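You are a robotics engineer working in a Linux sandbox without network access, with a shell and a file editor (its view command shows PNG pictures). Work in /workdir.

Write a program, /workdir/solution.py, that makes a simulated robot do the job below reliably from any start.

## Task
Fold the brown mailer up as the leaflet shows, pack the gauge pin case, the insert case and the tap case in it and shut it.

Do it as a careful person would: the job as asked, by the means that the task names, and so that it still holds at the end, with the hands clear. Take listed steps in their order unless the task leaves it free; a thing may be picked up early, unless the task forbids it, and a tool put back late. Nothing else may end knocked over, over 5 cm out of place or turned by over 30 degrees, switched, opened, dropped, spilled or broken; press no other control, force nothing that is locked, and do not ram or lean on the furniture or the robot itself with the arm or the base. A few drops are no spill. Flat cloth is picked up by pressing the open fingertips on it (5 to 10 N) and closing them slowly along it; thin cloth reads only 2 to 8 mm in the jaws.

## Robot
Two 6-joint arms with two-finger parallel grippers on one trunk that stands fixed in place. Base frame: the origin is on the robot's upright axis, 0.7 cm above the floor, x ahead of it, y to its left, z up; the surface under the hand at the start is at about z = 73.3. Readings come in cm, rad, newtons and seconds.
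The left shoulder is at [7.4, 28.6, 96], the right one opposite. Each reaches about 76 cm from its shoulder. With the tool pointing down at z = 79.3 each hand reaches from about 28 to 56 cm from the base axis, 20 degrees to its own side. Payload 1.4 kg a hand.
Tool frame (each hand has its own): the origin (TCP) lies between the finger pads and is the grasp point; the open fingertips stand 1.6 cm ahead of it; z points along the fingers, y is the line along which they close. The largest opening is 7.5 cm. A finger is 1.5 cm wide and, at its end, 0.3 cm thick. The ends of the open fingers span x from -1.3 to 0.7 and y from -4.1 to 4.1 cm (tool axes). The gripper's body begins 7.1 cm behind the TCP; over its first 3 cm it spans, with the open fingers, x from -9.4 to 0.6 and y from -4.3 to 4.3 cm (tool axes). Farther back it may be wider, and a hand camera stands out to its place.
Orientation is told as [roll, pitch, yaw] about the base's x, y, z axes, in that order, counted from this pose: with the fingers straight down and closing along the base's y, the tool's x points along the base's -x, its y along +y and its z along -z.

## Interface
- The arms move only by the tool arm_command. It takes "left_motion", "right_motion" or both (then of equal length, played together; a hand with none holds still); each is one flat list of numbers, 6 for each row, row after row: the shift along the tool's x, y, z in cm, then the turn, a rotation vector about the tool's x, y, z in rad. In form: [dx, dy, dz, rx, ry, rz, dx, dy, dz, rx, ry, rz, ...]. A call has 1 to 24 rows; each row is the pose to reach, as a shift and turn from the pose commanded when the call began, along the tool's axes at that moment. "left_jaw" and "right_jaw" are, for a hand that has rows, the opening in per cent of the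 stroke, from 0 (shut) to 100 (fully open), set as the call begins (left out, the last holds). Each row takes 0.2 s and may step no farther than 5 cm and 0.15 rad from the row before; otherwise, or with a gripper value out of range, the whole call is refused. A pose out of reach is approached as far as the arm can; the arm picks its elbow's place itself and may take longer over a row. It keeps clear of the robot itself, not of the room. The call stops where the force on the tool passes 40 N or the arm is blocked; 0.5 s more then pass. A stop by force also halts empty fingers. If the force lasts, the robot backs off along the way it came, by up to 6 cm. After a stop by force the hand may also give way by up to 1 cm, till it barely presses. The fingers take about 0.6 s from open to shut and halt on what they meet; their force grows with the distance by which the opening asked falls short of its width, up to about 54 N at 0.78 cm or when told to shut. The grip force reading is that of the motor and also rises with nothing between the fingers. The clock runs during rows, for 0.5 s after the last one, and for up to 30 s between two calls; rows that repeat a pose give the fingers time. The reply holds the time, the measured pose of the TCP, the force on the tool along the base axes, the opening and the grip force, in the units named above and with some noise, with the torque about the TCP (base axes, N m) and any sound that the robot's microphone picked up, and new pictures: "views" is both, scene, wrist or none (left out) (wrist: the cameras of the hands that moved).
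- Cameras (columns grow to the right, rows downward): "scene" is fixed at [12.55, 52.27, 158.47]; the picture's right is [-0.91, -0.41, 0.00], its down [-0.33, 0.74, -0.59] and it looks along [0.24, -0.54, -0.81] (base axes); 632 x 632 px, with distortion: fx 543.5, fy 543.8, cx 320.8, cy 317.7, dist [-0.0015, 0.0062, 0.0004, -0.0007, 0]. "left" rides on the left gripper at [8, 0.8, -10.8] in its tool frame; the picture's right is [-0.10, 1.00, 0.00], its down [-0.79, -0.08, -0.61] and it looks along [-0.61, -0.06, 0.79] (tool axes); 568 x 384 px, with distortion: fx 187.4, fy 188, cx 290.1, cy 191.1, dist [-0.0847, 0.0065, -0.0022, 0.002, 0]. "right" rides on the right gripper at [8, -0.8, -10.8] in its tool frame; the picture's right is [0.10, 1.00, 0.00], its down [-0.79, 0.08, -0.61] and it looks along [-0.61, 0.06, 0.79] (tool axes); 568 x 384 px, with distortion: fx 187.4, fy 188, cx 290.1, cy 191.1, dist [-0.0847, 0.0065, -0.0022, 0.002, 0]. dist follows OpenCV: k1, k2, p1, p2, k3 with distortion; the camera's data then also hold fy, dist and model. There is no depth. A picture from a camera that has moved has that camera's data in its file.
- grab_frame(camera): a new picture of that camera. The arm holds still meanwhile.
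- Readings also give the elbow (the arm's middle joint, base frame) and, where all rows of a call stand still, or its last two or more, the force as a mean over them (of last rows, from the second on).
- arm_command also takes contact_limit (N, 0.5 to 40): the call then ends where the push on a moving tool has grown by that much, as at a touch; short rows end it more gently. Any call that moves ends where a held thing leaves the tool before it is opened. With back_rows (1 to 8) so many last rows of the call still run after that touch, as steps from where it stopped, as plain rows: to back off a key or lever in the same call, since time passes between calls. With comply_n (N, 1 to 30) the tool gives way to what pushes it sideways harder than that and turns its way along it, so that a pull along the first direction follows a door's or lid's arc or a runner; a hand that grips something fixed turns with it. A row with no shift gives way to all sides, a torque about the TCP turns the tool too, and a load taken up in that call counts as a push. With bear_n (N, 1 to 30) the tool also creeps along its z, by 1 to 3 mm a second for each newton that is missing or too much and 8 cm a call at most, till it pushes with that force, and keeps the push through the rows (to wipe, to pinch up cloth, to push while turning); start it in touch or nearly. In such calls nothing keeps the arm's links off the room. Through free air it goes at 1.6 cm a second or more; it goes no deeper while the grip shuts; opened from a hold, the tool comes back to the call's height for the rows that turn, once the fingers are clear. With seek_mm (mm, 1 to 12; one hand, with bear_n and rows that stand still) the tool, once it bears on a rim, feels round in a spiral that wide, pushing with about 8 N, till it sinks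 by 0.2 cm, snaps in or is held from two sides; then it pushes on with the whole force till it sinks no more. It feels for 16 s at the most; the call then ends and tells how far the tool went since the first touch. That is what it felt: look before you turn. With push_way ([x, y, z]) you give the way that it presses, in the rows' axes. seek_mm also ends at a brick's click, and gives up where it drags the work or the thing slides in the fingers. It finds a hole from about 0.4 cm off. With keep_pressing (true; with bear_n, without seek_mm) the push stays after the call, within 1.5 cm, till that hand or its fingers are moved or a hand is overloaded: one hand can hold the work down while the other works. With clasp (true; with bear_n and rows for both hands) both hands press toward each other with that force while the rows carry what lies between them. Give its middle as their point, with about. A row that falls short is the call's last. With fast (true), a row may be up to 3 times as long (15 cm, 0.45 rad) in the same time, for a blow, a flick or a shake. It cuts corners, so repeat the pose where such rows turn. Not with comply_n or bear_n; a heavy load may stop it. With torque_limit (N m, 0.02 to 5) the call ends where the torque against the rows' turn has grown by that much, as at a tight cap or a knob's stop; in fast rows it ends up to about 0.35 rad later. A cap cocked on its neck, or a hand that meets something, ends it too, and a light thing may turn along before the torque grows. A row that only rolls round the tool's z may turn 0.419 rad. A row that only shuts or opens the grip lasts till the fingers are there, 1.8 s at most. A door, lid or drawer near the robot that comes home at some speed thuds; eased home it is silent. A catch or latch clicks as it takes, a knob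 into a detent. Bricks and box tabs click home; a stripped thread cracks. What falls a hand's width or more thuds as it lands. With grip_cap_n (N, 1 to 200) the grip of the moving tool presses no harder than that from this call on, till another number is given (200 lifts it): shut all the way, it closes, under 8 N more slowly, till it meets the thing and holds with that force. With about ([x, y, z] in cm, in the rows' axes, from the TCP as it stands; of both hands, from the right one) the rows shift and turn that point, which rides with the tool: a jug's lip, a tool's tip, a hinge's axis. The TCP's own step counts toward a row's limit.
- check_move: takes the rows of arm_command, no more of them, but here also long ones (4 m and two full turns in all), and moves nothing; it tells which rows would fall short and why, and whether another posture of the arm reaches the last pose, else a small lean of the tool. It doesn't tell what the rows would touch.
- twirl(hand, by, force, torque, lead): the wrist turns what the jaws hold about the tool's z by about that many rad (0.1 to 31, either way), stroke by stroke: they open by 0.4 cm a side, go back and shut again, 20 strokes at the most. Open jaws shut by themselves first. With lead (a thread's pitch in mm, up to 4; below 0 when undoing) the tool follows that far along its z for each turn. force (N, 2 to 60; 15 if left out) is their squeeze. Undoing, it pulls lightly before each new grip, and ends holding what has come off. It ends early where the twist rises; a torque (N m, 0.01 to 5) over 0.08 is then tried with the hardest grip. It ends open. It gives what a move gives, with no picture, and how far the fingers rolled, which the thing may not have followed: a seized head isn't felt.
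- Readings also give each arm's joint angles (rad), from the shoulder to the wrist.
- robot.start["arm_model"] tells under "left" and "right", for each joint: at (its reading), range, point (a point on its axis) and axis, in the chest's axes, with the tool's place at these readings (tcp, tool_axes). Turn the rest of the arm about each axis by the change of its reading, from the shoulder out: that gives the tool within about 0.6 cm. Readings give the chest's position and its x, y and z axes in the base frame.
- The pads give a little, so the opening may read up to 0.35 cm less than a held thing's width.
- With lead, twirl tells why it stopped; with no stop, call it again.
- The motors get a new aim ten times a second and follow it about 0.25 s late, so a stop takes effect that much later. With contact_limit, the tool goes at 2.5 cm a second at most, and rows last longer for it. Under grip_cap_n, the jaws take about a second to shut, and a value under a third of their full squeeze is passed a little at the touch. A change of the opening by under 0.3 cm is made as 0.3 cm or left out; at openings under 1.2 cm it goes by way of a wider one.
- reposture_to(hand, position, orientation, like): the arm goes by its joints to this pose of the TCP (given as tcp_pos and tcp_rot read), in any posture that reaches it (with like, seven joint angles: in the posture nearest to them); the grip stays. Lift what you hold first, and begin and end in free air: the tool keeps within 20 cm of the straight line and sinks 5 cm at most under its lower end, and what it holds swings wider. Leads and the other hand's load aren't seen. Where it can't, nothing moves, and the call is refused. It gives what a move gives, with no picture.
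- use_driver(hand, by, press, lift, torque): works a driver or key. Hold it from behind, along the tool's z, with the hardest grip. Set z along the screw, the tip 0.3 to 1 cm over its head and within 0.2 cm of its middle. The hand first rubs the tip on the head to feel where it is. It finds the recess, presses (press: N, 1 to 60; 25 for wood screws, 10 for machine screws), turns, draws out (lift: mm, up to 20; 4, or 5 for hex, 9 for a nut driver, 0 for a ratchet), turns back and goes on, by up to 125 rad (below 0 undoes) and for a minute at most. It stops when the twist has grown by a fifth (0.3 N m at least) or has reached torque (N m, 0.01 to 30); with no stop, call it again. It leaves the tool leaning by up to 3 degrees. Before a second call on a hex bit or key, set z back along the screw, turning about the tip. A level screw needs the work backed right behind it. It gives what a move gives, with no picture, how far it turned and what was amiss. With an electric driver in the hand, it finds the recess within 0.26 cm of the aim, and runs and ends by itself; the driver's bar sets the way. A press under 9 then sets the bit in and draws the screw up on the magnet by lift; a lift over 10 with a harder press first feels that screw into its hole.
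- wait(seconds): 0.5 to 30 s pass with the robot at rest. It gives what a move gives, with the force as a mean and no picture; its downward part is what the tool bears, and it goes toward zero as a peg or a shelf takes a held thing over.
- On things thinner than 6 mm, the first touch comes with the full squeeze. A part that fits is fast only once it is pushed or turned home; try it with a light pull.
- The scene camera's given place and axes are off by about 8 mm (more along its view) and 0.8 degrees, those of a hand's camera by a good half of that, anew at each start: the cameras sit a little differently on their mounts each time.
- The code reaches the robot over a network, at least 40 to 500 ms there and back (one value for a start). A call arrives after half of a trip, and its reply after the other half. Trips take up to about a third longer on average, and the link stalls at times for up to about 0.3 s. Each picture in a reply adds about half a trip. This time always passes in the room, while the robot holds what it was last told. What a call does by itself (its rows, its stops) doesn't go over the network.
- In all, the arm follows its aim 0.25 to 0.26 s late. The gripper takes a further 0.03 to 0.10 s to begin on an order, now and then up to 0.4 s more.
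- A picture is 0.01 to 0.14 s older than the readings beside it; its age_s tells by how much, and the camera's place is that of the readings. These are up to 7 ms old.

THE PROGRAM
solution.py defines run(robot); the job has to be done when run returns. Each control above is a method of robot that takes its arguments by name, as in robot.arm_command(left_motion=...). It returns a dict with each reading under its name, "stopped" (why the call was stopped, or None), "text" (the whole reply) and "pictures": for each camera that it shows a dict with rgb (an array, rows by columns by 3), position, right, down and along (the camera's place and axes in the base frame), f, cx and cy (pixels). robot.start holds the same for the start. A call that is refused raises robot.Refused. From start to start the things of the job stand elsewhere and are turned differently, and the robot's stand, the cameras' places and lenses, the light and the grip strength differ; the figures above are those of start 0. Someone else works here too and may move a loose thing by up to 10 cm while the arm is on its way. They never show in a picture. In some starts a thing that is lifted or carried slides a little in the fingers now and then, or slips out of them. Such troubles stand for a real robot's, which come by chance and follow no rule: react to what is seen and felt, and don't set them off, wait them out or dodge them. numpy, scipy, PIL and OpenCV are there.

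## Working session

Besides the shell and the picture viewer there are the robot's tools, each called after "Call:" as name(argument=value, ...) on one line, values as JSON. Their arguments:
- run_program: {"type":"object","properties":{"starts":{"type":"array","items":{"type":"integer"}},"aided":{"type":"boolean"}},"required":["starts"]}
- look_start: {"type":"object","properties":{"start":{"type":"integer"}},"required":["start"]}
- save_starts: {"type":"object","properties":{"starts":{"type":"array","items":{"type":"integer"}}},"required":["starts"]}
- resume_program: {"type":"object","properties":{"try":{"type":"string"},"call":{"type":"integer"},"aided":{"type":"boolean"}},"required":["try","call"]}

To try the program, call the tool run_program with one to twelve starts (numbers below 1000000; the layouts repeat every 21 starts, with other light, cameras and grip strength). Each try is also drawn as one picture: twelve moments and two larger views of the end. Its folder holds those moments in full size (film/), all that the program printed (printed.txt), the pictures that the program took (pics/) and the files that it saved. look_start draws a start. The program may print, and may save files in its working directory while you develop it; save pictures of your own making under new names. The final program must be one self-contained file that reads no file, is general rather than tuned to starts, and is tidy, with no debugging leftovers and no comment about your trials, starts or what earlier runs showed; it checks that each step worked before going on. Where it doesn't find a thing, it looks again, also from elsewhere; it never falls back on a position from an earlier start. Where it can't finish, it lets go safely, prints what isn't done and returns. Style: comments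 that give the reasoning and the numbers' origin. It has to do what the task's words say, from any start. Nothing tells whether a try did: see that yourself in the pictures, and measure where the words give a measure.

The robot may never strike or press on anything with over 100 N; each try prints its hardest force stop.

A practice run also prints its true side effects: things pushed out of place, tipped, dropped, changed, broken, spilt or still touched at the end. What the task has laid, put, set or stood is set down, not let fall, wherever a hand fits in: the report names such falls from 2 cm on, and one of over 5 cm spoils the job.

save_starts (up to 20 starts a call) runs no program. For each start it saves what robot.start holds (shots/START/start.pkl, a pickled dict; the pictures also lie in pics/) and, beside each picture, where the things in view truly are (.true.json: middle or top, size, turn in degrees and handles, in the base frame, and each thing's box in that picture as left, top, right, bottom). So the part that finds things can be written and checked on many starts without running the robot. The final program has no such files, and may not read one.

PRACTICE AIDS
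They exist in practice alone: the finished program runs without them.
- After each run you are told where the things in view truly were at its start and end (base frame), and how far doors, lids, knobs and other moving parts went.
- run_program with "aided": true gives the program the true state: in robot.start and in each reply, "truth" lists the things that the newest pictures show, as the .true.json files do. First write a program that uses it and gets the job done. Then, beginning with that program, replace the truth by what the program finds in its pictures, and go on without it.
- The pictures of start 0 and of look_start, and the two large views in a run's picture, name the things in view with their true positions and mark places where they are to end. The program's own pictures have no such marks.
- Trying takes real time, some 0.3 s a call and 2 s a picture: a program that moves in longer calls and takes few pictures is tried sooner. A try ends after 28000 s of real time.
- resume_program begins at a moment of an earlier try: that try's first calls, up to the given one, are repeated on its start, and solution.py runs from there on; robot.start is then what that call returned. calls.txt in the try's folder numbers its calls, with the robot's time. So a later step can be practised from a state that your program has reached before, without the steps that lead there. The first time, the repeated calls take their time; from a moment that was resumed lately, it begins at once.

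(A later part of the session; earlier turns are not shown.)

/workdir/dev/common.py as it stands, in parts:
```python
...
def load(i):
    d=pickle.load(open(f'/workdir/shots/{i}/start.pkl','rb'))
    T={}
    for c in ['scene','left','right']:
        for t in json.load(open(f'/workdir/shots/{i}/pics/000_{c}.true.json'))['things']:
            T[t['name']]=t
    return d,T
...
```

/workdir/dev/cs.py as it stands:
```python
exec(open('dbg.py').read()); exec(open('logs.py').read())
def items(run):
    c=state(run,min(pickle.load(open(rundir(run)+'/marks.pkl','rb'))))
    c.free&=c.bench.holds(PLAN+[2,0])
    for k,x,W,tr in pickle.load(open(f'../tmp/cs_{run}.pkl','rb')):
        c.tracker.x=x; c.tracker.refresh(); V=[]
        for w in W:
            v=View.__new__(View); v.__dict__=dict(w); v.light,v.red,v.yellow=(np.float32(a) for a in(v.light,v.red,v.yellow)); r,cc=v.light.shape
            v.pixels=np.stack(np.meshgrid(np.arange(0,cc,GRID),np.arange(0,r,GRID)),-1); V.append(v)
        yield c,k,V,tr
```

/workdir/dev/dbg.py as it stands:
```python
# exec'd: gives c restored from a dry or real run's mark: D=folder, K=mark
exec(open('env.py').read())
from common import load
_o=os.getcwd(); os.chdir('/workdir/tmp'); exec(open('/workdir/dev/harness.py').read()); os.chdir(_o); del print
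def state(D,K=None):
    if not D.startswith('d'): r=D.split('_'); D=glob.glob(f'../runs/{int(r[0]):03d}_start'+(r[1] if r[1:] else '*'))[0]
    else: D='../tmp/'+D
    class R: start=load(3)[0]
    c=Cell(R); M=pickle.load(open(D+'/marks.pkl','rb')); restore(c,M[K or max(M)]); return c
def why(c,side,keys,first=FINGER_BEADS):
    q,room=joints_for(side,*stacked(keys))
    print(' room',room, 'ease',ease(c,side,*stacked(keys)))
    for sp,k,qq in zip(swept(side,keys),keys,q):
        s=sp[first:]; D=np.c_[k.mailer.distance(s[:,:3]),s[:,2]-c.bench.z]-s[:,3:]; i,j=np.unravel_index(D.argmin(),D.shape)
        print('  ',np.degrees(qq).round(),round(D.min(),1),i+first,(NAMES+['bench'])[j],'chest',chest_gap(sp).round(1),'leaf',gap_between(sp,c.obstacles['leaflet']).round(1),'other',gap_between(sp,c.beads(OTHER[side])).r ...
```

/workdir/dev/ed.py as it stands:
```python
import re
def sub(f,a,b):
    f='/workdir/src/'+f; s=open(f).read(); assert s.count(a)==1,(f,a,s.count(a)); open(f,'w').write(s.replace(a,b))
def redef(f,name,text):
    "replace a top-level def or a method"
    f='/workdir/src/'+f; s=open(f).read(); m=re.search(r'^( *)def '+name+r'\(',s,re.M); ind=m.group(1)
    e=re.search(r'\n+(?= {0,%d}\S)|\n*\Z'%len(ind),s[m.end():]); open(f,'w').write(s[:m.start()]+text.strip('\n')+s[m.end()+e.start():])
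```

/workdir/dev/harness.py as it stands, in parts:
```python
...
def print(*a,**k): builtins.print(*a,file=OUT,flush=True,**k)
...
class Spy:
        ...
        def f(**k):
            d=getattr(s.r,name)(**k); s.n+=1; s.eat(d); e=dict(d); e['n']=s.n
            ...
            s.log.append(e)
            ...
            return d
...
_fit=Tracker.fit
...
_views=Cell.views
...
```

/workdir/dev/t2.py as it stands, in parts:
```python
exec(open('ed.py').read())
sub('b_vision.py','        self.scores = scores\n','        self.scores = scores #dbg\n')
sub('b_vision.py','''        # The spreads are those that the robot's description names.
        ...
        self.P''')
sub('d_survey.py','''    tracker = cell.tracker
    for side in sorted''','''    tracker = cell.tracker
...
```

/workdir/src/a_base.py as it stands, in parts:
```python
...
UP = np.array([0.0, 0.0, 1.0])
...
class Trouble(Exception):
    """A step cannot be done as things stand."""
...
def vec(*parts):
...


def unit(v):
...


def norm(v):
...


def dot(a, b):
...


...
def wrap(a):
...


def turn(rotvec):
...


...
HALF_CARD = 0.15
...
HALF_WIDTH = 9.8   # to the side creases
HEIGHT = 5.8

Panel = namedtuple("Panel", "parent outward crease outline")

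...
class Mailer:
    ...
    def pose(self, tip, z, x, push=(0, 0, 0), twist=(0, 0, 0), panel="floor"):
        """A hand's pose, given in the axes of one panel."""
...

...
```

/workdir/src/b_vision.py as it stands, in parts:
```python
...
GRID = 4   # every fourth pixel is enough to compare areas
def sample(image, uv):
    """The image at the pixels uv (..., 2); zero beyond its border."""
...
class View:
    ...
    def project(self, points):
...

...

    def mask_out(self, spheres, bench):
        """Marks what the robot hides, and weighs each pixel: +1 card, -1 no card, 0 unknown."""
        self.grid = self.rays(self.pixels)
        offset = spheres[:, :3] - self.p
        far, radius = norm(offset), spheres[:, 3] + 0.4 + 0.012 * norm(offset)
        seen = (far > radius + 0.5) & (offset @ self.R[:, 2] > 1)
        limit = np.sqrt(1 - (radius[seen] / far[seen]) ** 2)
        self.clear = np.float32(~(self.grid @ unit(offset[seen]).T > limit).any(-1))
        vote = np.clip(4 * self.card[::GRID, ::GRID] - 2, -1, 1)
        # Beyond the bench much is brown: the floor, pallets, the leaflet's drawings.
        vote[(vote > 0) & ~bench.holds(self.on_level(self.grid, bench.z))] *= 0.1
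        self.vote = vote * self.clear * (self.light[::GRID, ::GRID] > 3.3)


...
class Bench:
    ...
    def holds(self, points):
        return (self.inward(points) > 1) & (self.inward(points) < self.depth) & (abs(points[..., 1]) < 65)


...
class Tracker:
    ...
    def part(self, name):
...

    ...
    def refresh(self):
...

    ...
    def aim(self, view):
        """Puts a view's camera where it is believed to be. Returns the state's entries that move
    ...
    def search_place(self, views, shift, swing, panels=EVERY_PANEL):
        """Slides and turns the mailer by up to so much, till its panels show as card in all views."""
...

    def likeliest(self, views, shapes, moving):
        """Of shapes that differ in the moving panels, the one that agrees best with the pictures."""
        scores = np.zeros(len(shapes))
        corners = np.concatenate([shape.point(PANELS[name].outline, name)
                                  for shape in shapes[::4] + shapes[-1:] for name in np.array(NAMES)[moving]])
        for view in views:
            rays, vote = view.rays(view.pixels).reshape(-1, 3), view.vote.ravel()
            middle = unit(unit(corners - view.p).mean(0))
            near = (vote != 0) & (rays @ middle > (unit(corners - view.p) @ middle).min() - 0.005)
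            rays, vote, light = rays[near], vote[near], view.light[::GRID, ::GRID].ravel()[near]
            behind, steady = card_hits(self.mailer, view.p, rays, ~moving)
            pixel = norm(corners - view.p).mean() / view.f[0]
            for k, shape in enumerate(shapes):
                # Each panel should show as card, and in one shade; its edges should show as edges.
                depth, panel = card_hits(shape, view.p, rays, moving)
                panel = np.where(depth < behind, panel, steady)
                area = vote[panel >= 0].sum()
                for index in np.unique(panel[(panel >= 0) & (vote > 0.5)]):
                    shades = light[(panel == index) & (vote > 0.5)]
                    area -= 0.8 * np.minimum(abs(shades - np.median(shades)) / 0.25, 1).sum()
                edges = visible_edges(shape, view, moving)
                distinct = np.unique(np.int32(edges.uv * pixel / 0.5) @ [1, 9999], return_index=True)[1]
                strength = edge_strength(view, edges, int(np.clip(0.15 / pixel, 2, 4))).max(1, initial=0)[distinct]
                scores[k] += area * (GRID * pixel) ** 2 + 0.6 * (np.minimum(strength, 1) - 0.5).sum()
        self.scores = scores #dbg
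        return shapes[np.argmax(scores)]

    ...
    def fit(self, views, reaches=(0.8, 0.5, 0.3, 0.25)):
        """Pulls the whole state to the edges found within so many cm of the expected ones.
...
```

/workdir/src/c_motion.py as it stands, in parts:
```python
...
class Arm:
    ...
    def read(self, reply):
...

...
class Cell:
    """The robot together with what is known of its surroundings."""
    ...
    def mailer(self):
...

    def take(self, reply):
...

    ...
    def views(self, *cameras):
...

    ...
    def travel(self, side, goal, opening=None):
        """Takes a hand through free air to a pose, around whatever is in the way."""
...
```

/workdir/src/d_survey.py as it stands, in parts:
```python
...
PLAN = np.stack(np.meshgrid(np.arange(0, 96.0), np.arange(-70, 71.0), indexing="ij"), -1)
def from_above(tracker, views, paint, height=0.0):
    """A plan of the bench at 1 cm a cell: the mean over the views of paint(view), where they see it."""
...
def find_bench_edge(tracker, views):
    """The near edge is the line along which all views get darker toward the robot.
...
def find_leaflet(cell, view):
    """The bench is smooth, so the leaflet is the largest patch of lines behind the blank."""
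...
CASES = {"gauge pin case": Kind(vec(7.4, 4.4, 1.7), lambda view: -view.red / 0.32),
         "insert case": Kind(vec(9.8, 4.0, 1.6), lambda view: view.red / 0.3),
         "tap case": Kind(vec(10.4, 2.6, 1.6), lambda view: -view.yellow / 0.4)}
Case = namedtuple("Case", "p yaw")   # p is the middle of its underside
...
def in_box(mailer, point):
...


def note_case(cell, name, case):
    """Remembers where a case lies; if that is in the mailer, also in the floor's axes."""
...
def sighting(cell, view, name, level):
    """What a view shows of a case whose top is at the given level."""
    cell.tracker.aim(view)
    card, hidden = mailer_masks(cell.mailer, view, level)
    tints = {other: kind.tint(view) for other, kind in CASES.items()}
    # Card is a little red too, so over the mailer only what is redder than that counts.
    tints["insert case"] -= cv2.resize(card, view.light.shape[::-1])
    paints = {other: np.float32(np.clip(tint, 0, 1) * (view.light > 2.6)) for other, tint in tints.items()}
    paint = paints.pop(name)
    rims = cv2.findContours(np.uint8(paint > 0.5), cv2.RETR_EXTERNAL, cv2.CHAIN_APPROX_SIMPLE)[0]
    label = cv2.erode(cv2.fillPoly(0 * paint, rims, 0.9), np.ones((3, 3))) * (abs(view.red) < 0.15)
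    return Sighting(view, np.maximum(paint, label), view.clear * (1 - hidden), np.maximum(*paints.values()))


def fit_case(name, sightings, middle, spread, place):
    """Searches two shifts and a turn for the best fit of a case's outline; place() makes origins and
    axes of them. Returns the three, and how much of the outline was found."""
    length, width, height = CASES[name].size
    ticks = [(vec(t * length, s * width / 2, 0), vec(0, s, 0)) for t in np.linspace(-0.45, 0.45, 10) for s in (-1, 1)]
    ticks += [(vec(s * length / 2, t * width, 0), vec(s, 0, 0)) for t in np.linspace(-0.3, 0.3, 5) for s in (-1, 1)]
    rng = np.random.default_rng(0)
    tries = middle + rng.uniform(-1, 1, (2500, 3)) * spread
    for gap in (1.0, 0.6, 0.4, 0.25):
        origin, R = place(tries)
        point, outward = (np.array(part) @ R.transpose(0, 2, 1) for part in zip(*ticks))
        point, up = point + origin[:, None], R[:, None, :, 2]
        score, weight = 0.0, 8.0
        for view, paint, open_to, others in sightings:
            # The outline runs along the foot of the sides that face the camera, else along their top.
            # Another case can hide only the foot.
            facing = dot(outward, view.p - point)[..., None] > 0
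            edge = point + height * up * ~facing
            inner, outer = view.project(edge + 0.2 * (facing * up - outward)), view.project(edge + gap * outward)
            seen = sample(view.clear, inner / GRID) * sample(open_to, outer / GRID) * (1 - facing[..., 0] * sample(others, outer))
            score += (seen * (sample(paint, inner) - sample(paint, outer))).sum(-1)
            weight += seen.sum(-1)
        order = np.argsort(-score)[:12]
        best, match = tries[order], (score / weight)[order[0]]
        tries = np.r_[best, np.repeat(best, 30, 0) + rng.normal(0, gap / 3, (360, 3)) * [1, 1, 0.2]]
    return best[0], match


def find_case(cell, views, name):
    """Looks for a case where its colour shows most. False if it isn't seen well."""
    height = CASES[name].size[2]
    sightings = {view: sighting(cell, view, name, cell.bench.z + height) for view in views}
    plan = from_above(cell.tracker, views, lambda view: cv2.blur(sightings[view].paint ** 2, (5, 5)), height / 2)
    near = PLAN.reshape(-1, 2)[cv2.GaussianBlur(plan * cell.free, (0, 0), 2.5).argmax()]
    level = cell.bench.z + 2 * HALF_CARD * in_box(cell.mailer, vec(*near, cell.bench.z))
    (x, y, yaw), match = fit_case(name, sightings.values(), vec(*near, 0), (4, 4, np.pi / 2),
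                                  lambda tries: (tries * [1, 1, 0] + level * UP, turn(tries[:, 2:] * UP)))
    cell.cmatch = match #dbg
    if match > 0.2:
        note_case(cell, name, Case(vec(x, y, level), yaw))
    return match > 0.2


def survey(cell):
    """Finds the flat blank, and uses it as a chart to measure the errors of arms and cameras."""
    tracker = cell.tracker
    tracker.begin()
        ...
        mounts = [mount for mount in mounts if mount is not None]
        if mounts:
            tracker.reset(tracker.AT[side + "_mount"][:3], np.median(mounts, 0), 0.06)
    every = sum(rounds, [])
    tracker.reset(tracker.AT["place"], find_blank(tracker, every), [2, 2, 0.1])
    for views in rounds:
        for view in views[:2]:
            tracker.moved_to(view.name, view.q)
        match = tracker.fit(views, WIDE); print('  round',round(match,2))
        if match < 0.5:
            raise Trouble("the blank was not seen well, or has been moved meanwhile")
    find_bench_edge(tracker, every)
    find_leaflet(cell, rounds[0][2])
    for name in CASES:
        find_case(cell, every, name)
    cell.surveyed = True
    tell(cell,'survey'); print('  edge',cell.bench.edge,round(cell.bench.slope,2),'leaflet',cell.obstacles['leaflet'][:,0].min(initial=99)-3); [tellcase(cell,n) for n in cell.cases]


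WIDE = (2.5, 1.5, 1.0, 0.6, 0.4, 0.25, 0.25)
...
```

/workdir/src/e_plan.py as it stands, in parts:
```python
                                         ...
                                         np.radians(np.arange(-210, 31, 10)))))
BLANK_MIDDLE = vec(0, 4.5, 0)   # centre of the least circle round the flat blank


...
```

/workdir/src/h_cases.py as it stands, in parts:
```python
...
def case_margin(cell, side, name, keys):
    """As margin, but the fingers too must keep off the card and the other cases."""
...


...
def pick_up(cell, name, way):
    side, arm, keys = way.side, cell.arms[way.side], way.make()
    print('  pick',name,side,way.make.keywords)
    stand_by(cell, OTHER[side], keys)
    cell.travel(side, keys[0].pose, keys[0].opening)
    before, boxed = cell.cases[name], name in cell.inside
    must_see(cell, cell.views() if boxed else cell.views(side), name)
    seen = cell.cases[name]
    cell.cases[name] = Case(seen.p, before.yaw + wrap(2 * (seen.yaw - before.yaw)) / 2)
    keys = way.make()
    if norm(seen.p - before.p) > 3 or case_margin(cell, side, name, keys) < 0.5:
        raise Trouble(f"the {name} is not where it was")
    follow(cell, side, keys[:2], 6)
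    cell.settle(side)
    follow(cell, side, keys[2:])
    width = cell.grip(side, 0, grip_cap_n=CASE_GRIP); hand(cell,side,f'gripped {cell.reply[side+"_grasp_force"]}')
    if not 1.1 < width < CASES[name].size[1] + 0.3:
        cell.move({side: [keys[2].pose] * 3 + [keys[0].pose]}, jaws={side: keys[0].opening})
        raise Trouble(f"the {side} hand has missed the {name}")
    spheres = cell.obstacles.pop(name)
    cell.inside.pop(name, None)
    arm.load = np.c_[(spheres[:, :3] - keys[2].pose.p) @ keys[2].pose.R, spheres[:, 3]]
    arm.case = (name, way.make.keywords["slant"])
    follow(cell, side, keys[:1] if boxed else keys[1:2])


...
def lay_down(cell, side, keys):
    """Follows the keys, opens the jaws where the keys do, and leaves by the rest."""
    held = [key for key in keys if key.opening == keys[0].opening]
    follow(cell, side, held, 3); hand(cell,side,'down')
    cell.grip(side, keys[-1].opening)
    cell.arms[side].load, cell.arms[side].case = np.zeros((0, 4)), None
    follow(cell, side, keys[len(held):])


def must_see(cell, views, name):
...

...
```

```bash
cd /workdir/dev; cat > cst.py <<'E'
exec(open('cs.py').read())
from multiprocessing import Pool
def one(run):
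    out=[]; rng=np.random.default_rng(1)
    for c,k,V,tr in items(run):
        for n,(p,y,fresh) in tr.items():
            box=in_box(c.mailer,p); near=len(V)==1 and norm(V[0].p-p)<27 and norm(V[0].project(p)-V[0].centre)<170
            kind='box'+str(len(V)) if box else 'near' if near else 'far'
            if kind=='box1' or kind=='far' and rng.random()<.5: continue
            for moved in (0,1):
                c.inside={}; c.cases={n:Case(p+unit(rng.normal(0,1,3)*[1,1,0])*(0.6,3 if box else 9)[moved],y)}
                ok=find_case(c,V,n); d=(c.cases[n].p-p)@turn(y*UP)
                out.append((kind,moved,run,k,n[:3],ok,round(d[0],1),round(d[1],1),round(np.degrees(wrap(2*(c.cases[n].yaw-y))/2)),round(c.cmatch,2)))
    return out
if __name__=='__main__':
    R=sum(Pool(2).map(one,[f[10:-4] for f in sorted(glob.glob('../tmp/cs_*.pkl')) if '053_10' not in f]),[])
    for kind,tol in(('near',1.6),('box3',1.0),('far',2.8)):
      for moved in(0,1):
        S=[r for r in R if r[:2]==(kind,moved)]; bad=[r for r in S if r[5] and(np.hypot(r[6],r[7])>tol or abs(r[8])>(25 if kind=='far' else 10))]
        print(kind,moved,len(S),'missed',sum(not r[5] for r in S),'wrong',len(bad),'match',np.percentile([r[9] for r in S if r[5]],[0,10,50]),*[' '.join(map(str,r[2:5]+r[6:]))+';' for r in bad[:7]])
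E
export OMP_NUM_THREADS=1 OPENBLAS_NUM_THREADS=1; time python3 cst.py; cat > /tmp/e.py <<'E'
exec(open('ed.py').read())
sub('b_vision.py','(abs(points[..., 1]) < 65)','(abs(points[..., 1] - 5) < 63)')
sub('d_survey.py','''    # Card is a little red too, so over the mailer only what is redder than that counts.
    tints["insert case"] -= cv2.resize(card, view.light.shape[::-1])
''','''    # Card is a little red too, and more so in deep shade. Over the mailer only what is redder counts.
    shade = np.clip((4.1 - view.light) / 0.5, 0, 1.5)
    tints["insert case"] -= cv2.resize(card, view.light.shape[::-1]) * (0.9 + shade)
''')
sub('d_survey.py','''    rims = cv2.findContours(np.uint8(paint > 0.5), cv2.RETR_EXTERNAL, cv2.CHAIN_APPROX_SIMPLE)[0]
    label = cv2.erode(cv2.fillPoly(0 * paint, rims, 0.9), np.ones((3, 3))) * (abs(view.red) < 0.15)
''','''    rims = cv2.findContours(np.uint8(paint > 0.5), cv2.RETR_EXTERNAL, cv2.CHAIN_APPROX_SIMPLE)[0]
    within = cv2.fillPoly(0 * paint, [cv2.convexHull(rim) for rim in rims], 0.9)
    label = cv2.erode(within, np.ones((3, 3))) * (view.light > 4.3)
''')
redef('d_survey.py','fit_case','''
def fit_case(name, sightings, near, known):
    """The best fit of a case's outline within 4 cm of a spot, and how much of the outline was found.
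    What the pictures leave open is settled by where the case was known to be."""
    length, width, height = CASES[name].size
    ticks = [(vec(t * length, s * width / 2, 0), vec(0, s, 0)) for t in np.linspace(-0.45, 0.45, 10) for s in (-1, 1)]
    ticks += [(vec(s * length / 2, t * width, 0), vec(s, 0, 0)) for t in np.linspace(-0.3, 0.3, 5) for s in (-1, 1)]
    rng = np.random.default_rng(0)
    tries = near * [1, 1, 0] + rng.uniform(-1, 1, (2500, 3)) * (4, 4, np.pi / 2)
    for gap in (1.0, 0.6, 0.4, 0.3):
        R, middle = turn(tries[:, 2:] * UP), tries * [1, 1, 0] + near * UP
        point, outward = (np.array(part) @ R.transpose(0, 2, 1) for part in zip(*ticks))
        point += middle[:, None]
        score, weight = -0.25 * np.minimum(norm(middle - known), 4), 8.0
        for view, paint, open_to, others in sightings:
            # The outline runs along the foot of the sides that face the camera, else along their top.
            # Another case can hide only the foot. A view counts less where a pixel covers over 6 mm.
            facing = dot(outward, view.p - point)[..., None] > 0
            edge = point + height * UP * ~facing
            inner, outer = view.project(edge + 0.25 * (facing * UP - outward)), view.project(edge + gap * outward)
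            seen = sample(view.clear, inner / GRID) * sample(open_to, outer / GRID)
            seen *= (1 - facing[..., 0] * sample(others, outer)) * min(0.6 / view.footprint(near), 1)
            score += (seen * (sample(paint, inner) - sample(paint, outer))).sum(-1)
            weight += seen.sum(-1)
        order = np.argsort(-score)[:12]
        best, match = tries[order], (score / weight)[order[0]]
        tries = np.r_[best, np.repeat(best, 30, 0) + rng.normal(0, gap / 3, (360, 3)) * [1, 1, 0.2]]
    return Case(vec(*best[0, :2], near[2]), best[0, 2]), match
''')
redef('d_survey.py','find_case','''
def find_case(cell, views, name):
    """Looks for a case where it was, and where its colour shows most. False if it isn't seen well."""
    height = CASES[name].size[2]
    sightings = {view: sighting(cell, view, name, cell.bench.z + height) for view in views}
    plan = from_above(cell.tracker, views, lambda view: cv2.blur(sightings[view].paint ** 2, (5, 5)), height / 2)
    plan = cv2.GaussianBlur(plan * cell.free, (0, 0), 2.0)
    peaks = (plan == cv2.dilate(plan, np.ones((7, 7)))) & (plan >= 0.15 * plan.max())
    spots = [vec(*spot, cell.bench.z) for spot in PLAN[peaks][np.argsort(-plan[peaks])[:3]]]
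    known = vec(*cell.cases[name].p[:2], cell.bench.z) if name in cell.cases else spots[0]
    fits = [fit_case(name, sightings.values(), spot + 2 * HALF_CARD * in_box(cell.mailer, spot) * UP, known)
            for spot in [known] + [spot for spot in spots if norm(spot - known) > 2]]
    case, match = max(fits, key=lambda fit: fit[1])
    cell.cmatch = match #dbg
    if match > 0.2:
        note_case(cell, name, case)
    return match > 0.2
''')
sub('b_vision.py','''    def mask_out(self''','''    def footprint(self, point):
        """How long a stretch of a level surface one pixel covers there."""
        return norm(point - self.p) ** 2 / (self.f[0] * max(self.p[2] - point[2], 1))

    def mask_out(self''')
E
python3 /tmp/e.py; python3 cst.py
```

```text
near 0 96 missed 7 wrong 4 match [0.2  0.61 0.69] 053_15 669 ins -46.8 101.0 -63 0.2; 053_16 655 ins -33.0 106.3 -64 0.31; 053_16 661 ins -32.5 105.2 -63 0.29; 053_8 704 tap 1.8 0.8 1 0.6;
near 1 96 missed 7 wrong 4 match [0.2  0.61 0.69] 053_15 669 ins -46.8 101.0 -63 0.2; 053_16 655 ins -33.0 106.3 -64 0.31; 053_16 661 ins -32.5 105.2 -63 0.29; 053_8 704 tap 1.8 0.8 1 0.6;
box3 0 83 missed 6 wrong 18 match [0.23 0.3  0.44] 051_1 763 ins 2.0 0.1 0 0.4; 051_2 774 gau -0.7 1.2 -19 0.28; 051_2 774 ins -0.6 -3.3 0 0.26; 051_9 978 ins 0.8 3.5 3 0.26; 053_12 523 gau -1.0 0.3 -1 0.49; 053_12 615 gau 1.4 2.0 87 0.3; 053_12 615 ins 0.6 3.5 0 0.33;
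box3 1 83 missed 6 wrong 18 match [0.23 0.3  0.44] 051_1 763 ins 2.0 0.1 0 0.4; 051_2 774 gau -0.7 1.2 -19 0.28; 051_2 774 ins -0.6 -3.3 0 0.26; 051_9 978 ins 0.8 3.5 3 0.26; 053_12 523 gau -1.0 0.3 -1 0.49; 053_12 615 gau 1.4 2.0 87 0.3; 053_12 615 ins 0.6 3.5 0 0.33;
far 0 272 missed 122 wrong 44 match [0.2  0.23 0.41] 051_1 185 ins -2.4 5.6 89 0.3; 051_1 426 tap -5.3 -4.5 73 0.21; 051_1 429 tap -5.1 -4.3 72 0.23; 051_1 433 tap -4.1 -3.8 73 0.2; 051_1 445 tap -1.7 2.7 78 0.2; 051_1 447 ins 8.3 -20.6 -11 0.25; 051_1 511 tap -4.8 -4.1 72 0.22;
far 1 272 missed 122 wrong 44 match [0.2  0.23 0.41] 051_1 185 ins -2.4 5.6 89 0.3; 051_1 426 tap -5.3 -4.5 73 0.21; 051_1 429 tap -5.1 -4.3 72 0.23; 051_1 433 tap -4.1 -3.8 73 0.2; 051_1 445 tap -1.7 2.7 78 0.2; 051_1 447 ins 8.3 -20.6 -11 0.25; 051_1 511 tap -4.8 -4.1 72 0.22;
near 0 96 missed 0 wrong 0 match [0.48 0.66 0.73]
near 1 96 missed 0 wrong 0 match [0.46 0.64 0.71]
box3 0 83 missed 1 wrong 6 match [0.33 0.35 0.52] 051_1 763 gau -1.3 1.0 -12 0.33; 051_2 774 gau -0.2 1.0 -19 0.34; 053_12 668 ins 1.8 0.2 1 0.39; 053_17 668 gau 1.4 1.9 86 0.35; 053_6 635 ins 1.5 0.0 -1 0.57; 053_8 629 gau -1.5 -1.9 88 0.33;
box3 1 83 missed 1 wrong 4 match [0.28 0.34 0.5 ] 051_1 763 gau -1.3 1.0 -12 0.33; 051_2 774 gau -0.6 1.2 -20 0.28; 053_12 615 gau 1.4 1.9 87 0.31; 053_12 615 ins 1.0 0.2 2 0.34;
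far 0 272 missed 121 wrong 33 match [0.2  0.24 0.47] 051_1 185 ins 14.3 -69.2 34 0.22; 051_1 443 ins 1.6 1.9 -28 0.4; 051_1 447 ins 8.3 -20.6 -10 0.26; 051_1 515 ins 4.4 -23.0 -8 0.44; 051_1 572 gau -4.6 2.0 -57 0.39; 051_1 576 gau -2.2 2.8 -59 0.3; 051_1 576 ins 3.3 -42.9 -15 0.27;
far 1 272 missed 129 wrong 37 match [0.2  0.23 0.48] 051_1 185 ins 14.3 -69.2 34 0.22; 051_1 443 ins 5.0 2.7 62 0.3; 051_1 447 ins 8.3 -20.6 -10 0.26; 051_1 515 ins 4.4 -23.0 -8 0.44; 051_1 572 gau -4.5 2.0 -57 0.38; 051_1 576 gau -2.2 2.7 -59 0.3; 051_1 576 ins 3.3 -42.9 -15 0.27;
real	0m28.560s
user	0m48.711s
sys	0m0.503s
```

```bash
cd /workdir/dev; export OMP_NUM_THREADS=1 OPENBLAS_NUM_THREADS=1; sed -i "s/if kind=='box1' or kind=='far' and rng.random()<.5: continue/if kind=='box1' or kind=='far' and len(V)==1 and V[0].p[2]<c.bench.z+23.5: continue/; s/bad\[:7\]/bad[:14*(kind=='far')]/" cst.py; python3 cst.py
```

```text
near 0 96 missed 0 wrong 0 match [0.48 0.66 0.73]
near 1 96 missed 0 wrong 0 match [0.46 0.64 0.71]
box3 0 83 missed 1 wrong 7 match [0.3  0.36 0.52]
box3 1 83 missed 1 wrong 7 match [0.28 0.33 0.51]
far 0 134 missed 17 wrong 0 match [0.21 0.28 0.56]
far 1 134 missed 24 wrong 0 match [0.2  0.27 0.55]
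```

```bash
cd /workdir/dev; export OMP_NUM_THREADS=1; cat > /tmp/e.py <<'E'
exec(open('ed.py').read())
sub('h_cases.py','''    cell.travel(side, keys[0].pose, keys[0].opening)
    before, boxed = cell.cases[name], name in cell.inside
    must_see(cell, cell.views() if boxed else cell.views(side), name)
    seen = cell.cases[name]
    cell.cases[name] = Case(seen.p, before.yaw + wrap(2 * (seen.yaw - before.yaw)) / 2)
    keys = way.make()
    if norm(seen.p - before.p) > 3 or case_margin(cell, side, name, keys) < 0.5:
        raise Trouble(f"the {name} is not where it was")
''','''    for attempt in range(3):
        cell.travel(side, keys[0].pose, keys[0].opening)
        before, boxed = cell.cases[name], name in cell.inside
        must_see(cell, cell.views() if boxed else cell.views(side), name)
        seen = cell.cases[name]
        cell.cases[name] = Case(seen.p, before.yaw + wrap(2 * (seen.yaw - before.yaw)) / 2)
        keys = way.make()
        if case_margin(cell, side, name, keys) < 0.5:
            raise Trouble(f"the {name} does not lie as it did")
        if norm(seen.p - before.p) < 2:
            break
''')
sub('h_cases.py','''    cell.arms[side].load, cell.arms[side].case = np.zeros((0, 4)), None
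    follow''','''    name = cell.arms[side].case[0]
    cell.cases[name] = cell.cases[name]._replace(p=vec(*held[-1].pose.p[:2], cell.bench.z))
    cell.arms[side].load, cell.arms[side].case = np.zeros((0, 4)), None
    follow''')
sub('b_vision.py','''    def likeliest(self''','''    def point_scene(self, view):
        """Turns the scene camera till the blank shows where it lies. From so far off, the error
        of its given axes can come to several cm, which is too much for a fit of edges."""
        state, middle = self.x.copy(), self.mailer.point(BLANK_MIDDLE)
        self.aim(view)
        self.search_place([view], 9, 0.03)
        state[self.AT["scene"][3:]] += np.cross(unit(self.mailer.point(BLANK_MIDDLE) - view.p), unit(middle - view.p))
        self.x = state
        self.refresh()

    def likeliest(self''')
sub('e_plan.py','''BLANK_MIDDLE = vec(0, 4.5, 0)   # centre of the least circle round the flat blank
''','')
sub('a_base.py','''HEIGHT = 5.8
''','''HEIGHT = 5.8
BLANK_MIDDLE = vec(0, 4.5, 0)   # centre of the least circle round the flat blank
''')
sub('d_survey.py','''        match = tracker.fit(views, WIDE); print''','''        match = tracker.fit(views[:2], WIDE); print''')
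sub('d_survey.py','''    find_bench_edge(tracker, every)
    find_leaflet(cell, rounds[0][2])
''','''    scene = rounds[0][2]
    tracker.point_scene(scene)
    tracker.fit([scene], WIDE)
    find_bench_edge(tracker, every)
    find_leaflet(cell, scene)
''')
E
python3 /tmp/e.py; ls; cat > resurvey.py <<'E'
# replays the survey of logged runs
exec(open('dbg.py').read()); exec(open('logs.py').read())
def dec(e): return dict(e,pictures={n:dict(p,rgb=cv2.imdecode(p['rgb'],1)[...,::-1].copy()) for n,p in e['pictures'].items()})
tell=tellcase=lambda *a:0
for d in sorted(glob.glob('../runs/'+sys.argv[1])):
    L=pickle.load(open(d+'/log.pkl','rb')); G=[e for e in L[:40] if 'x' in e]; T={t['name']:t for e in L[:22] for t in e.get('truth') or []}
    class R:
        start=L[0]
        def grab_frame(s,camera): return dec(G.pop(0))
    c=Cell(R()); c.travel=lambda *a:c.take(G[0]); _p=print; print=lambda *a:0
    M=[]; f=c.tracker.fit; c.tracker.fit=lambda *a:M.append(_fit(c.tracker,*a)) or M[-1]; c.views=lambda *a:_views(c,*a)
    try: survey(c)
    except Trouble as t: _p(t)
    print=_p; print(d[8:],np.round(M,2),(c.tracker.part('scene')*[1,1,1,57,57,57]).round(1),(c.mailer.p-T['brown mailer']['centre']).round(1),[float(norm((c.cases[n].p-T[n]['centre'])[:2]).round(1)) if n in c.cases else None for n in CASES],c.obstacles['leaflet'][:,0].min(initial=99)-3)
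E
python3 resurvey.py '05[13]_*'
```

```text
aid.py
cal1.py
cal2.py
cal3.py
common.py
cs.py
cst.py
dbg.py
dry.py
dryall.sh
e1.py
e2.py
e3.py
e4.py
e5.py
e6.py
e7.py
e8.py
ears.py
ed.py
env.py
fin.py
fmap.py
geo.py
guard.py
harness.py
inb.py
kin.py
l.sh
lay.py
lib0.py
logs.py
m1.py
mk.py
mkcs.py
mont.py
mp.py
o.sh
off.py
ortho.py
out.sh
out.txt
outline.py
pics.py
pl.py
pnp.py
r.sh
rm.py
s.sh
scan.py
seat.py
sides.py
st.py
sysid.py
t.py
t2.py
tab.py
top.py
top2.py
top3.py
tr.py
tx.py
vis0.py
x1.py
x10.py
x2.py
x3.py
x4.py
x5.py
x6.py
x7.py
x8.py
x9.py
xa.py
xb.py
zoom.py
051_start1 [0.93 0.91 0.93 0.95 0.96 0.99] [ 0.2  0.3 -0.2  0.2 -0.1 -0. ] [ 0.1  0.2 -0. ] [0.2, 0.5, 0.2] 69.0
051_start2 [0.85 0.85 0.93 0.98 0.96 0.77] [ 0.3  0.5 -0.5  0.4 -0.4  0.2] [0.2 0.1 0.3] [0.5, 0.4, 0.5] 73.0
051_start4 [0.91 0.83 0.88 0.99 0.98 0.96] [-1.7  0.8  0.1 -0.4  0.4  2.4] [0.3 0.4 0.1] [2.4, 1.7, 2.1] 61.0
051_start7 [0.96 0.95 0.96 0.97 0.96 0.95] [-1.  -1.   0.7 -0.1  1.7 -0.7] [-0.3 -0.4 -0. ] [0.9, 0.6, 1.2] 62.0
051_start9 [0.98 0.93 0.94 0.96 0.98 0.97] [-0.7  1.2  0.4 -0.1 -0.1  1.3] [ 0.4  0.7 -0.2] [1.6, 0.8, 1.3] 58.0
053_start10 [0.95 0.97 0.93 0.97 0.97 0.97] [-1.2  0.3  0.5  0.1 -0.2  1.3] [-1.1  0.1 -0. ] [0.9, 1.5, 1.0] 69.0
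053_start12 [0.94 0.92 0.93 0.97 0.94 0.96] [ 0.6 -0.6 -1.2  0.6  0.3  0.6] [0.5 0.8 0. ] [1.0, 0.6, 0.6] 71.0
053_start13 [0.91 0.92 0.93 0.98 0.98 0.89] [-2.3 -0.5  0.7 -0.3  0.8 -0.7] [-1.  -0.4  0.3] [1.5, 0.4, 1.8] 61.0
053_start15 [0.94 0.92 0.92 0.95 0.94 0.92] [-1.8 -0.4 -1.4  0.1  0.6  0.9] [-1.5  0.7  0.5] [1.1, 2.0, 1.2] 74.0
053_start16 [0.9  0.78 0.84 0.97 0.83 0.83] [-1.3  0.7 -0.1  1.   0.8  1.3] [-0.4  0.8  0.4] [1.3, 1.6, 1.6] 69.0
053_start17 [0.91 0.9  0.92 0.94 0.92 0.95] [ 1.  -0.1 -0.2  0.5 -0.1 -1.2] [ 0.9 -0.6 -0. ] [0.9, 1.6, 0.9] 68.0
053_start6 [0.94 0.96 0.95 0.97 0.96 0.94] [ 0.  -0.5  0.2  0.5 -0.  -0.5] [-0.   0.2 -0.3] [0.3, 0.2, 0.1] 66.0
053_start8 [0.56 0.7  0.83 0.84 0.94 0.96] [-1.1 -1.3  0.8 -0.1  0.6 -0.5] [-1.2 -0.4 -0.1] [1.5, None, 1.8] 75.0
```

```bash
cd /workdir; ls; ls src dev; wc -l src/*.py
```

```text
bak
dev
pics
runs
shots
solution.py
src
start0
tmp
dev:
aid.py
cal1.py
cal2.py
cal3.py
common.py
cs.py
cst.py
dbg.py
dry.py
dryall.sh
e1.py
e2.py
e3.py
e4.py
e5.py
e6.py
e7.py
e8.py
ears.py
ed.py
env.py
fin.py
fmap.py
geo.py
guard.py
harness.py
inb.py
kin.py
l.sh
lay.py
lib0.py
logs.py
m1.py
mk.py
mkcs.py
mont.py
mp.py
o.sh
off.py
ortho.py
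out.sh
out.txt
outline.py
pics.py
pl.py
pnp.py
r.sh
resurvey.py
rm.py
s.sh
scan.py
seat.py
sides.py
st.py
sysid.py
t.py
t2.py
tab.py
top.py
top2.py
top3.py
tr.py
tx.py
vis0.py
x1.py
x10.py
x2.py
x3.py
x4.py
x5.py
x6.py
x7.py
x8.py
x9.py
xa.py
xb.py
zoom.py

src:
a_base.py
b_vision.py
c_motion.py
d_survey.py
e_plan.py
f_walls.py
g_sides.py
h_cases.py
i_lid.py
y_job.py
z_run.py
   283 src/a_base.py
   428 src/b_vision.py
   293 src/c_motion.py
   232 src/d_survey.py
   353 src/e_plan.py
   181 src/f_walls.py
   207 src/g_sides.py
   224 src/h_cases.py
   128 src/i_lid.py
    87 src/y_job.py
    12 src/z_run.py
  2428 total
```

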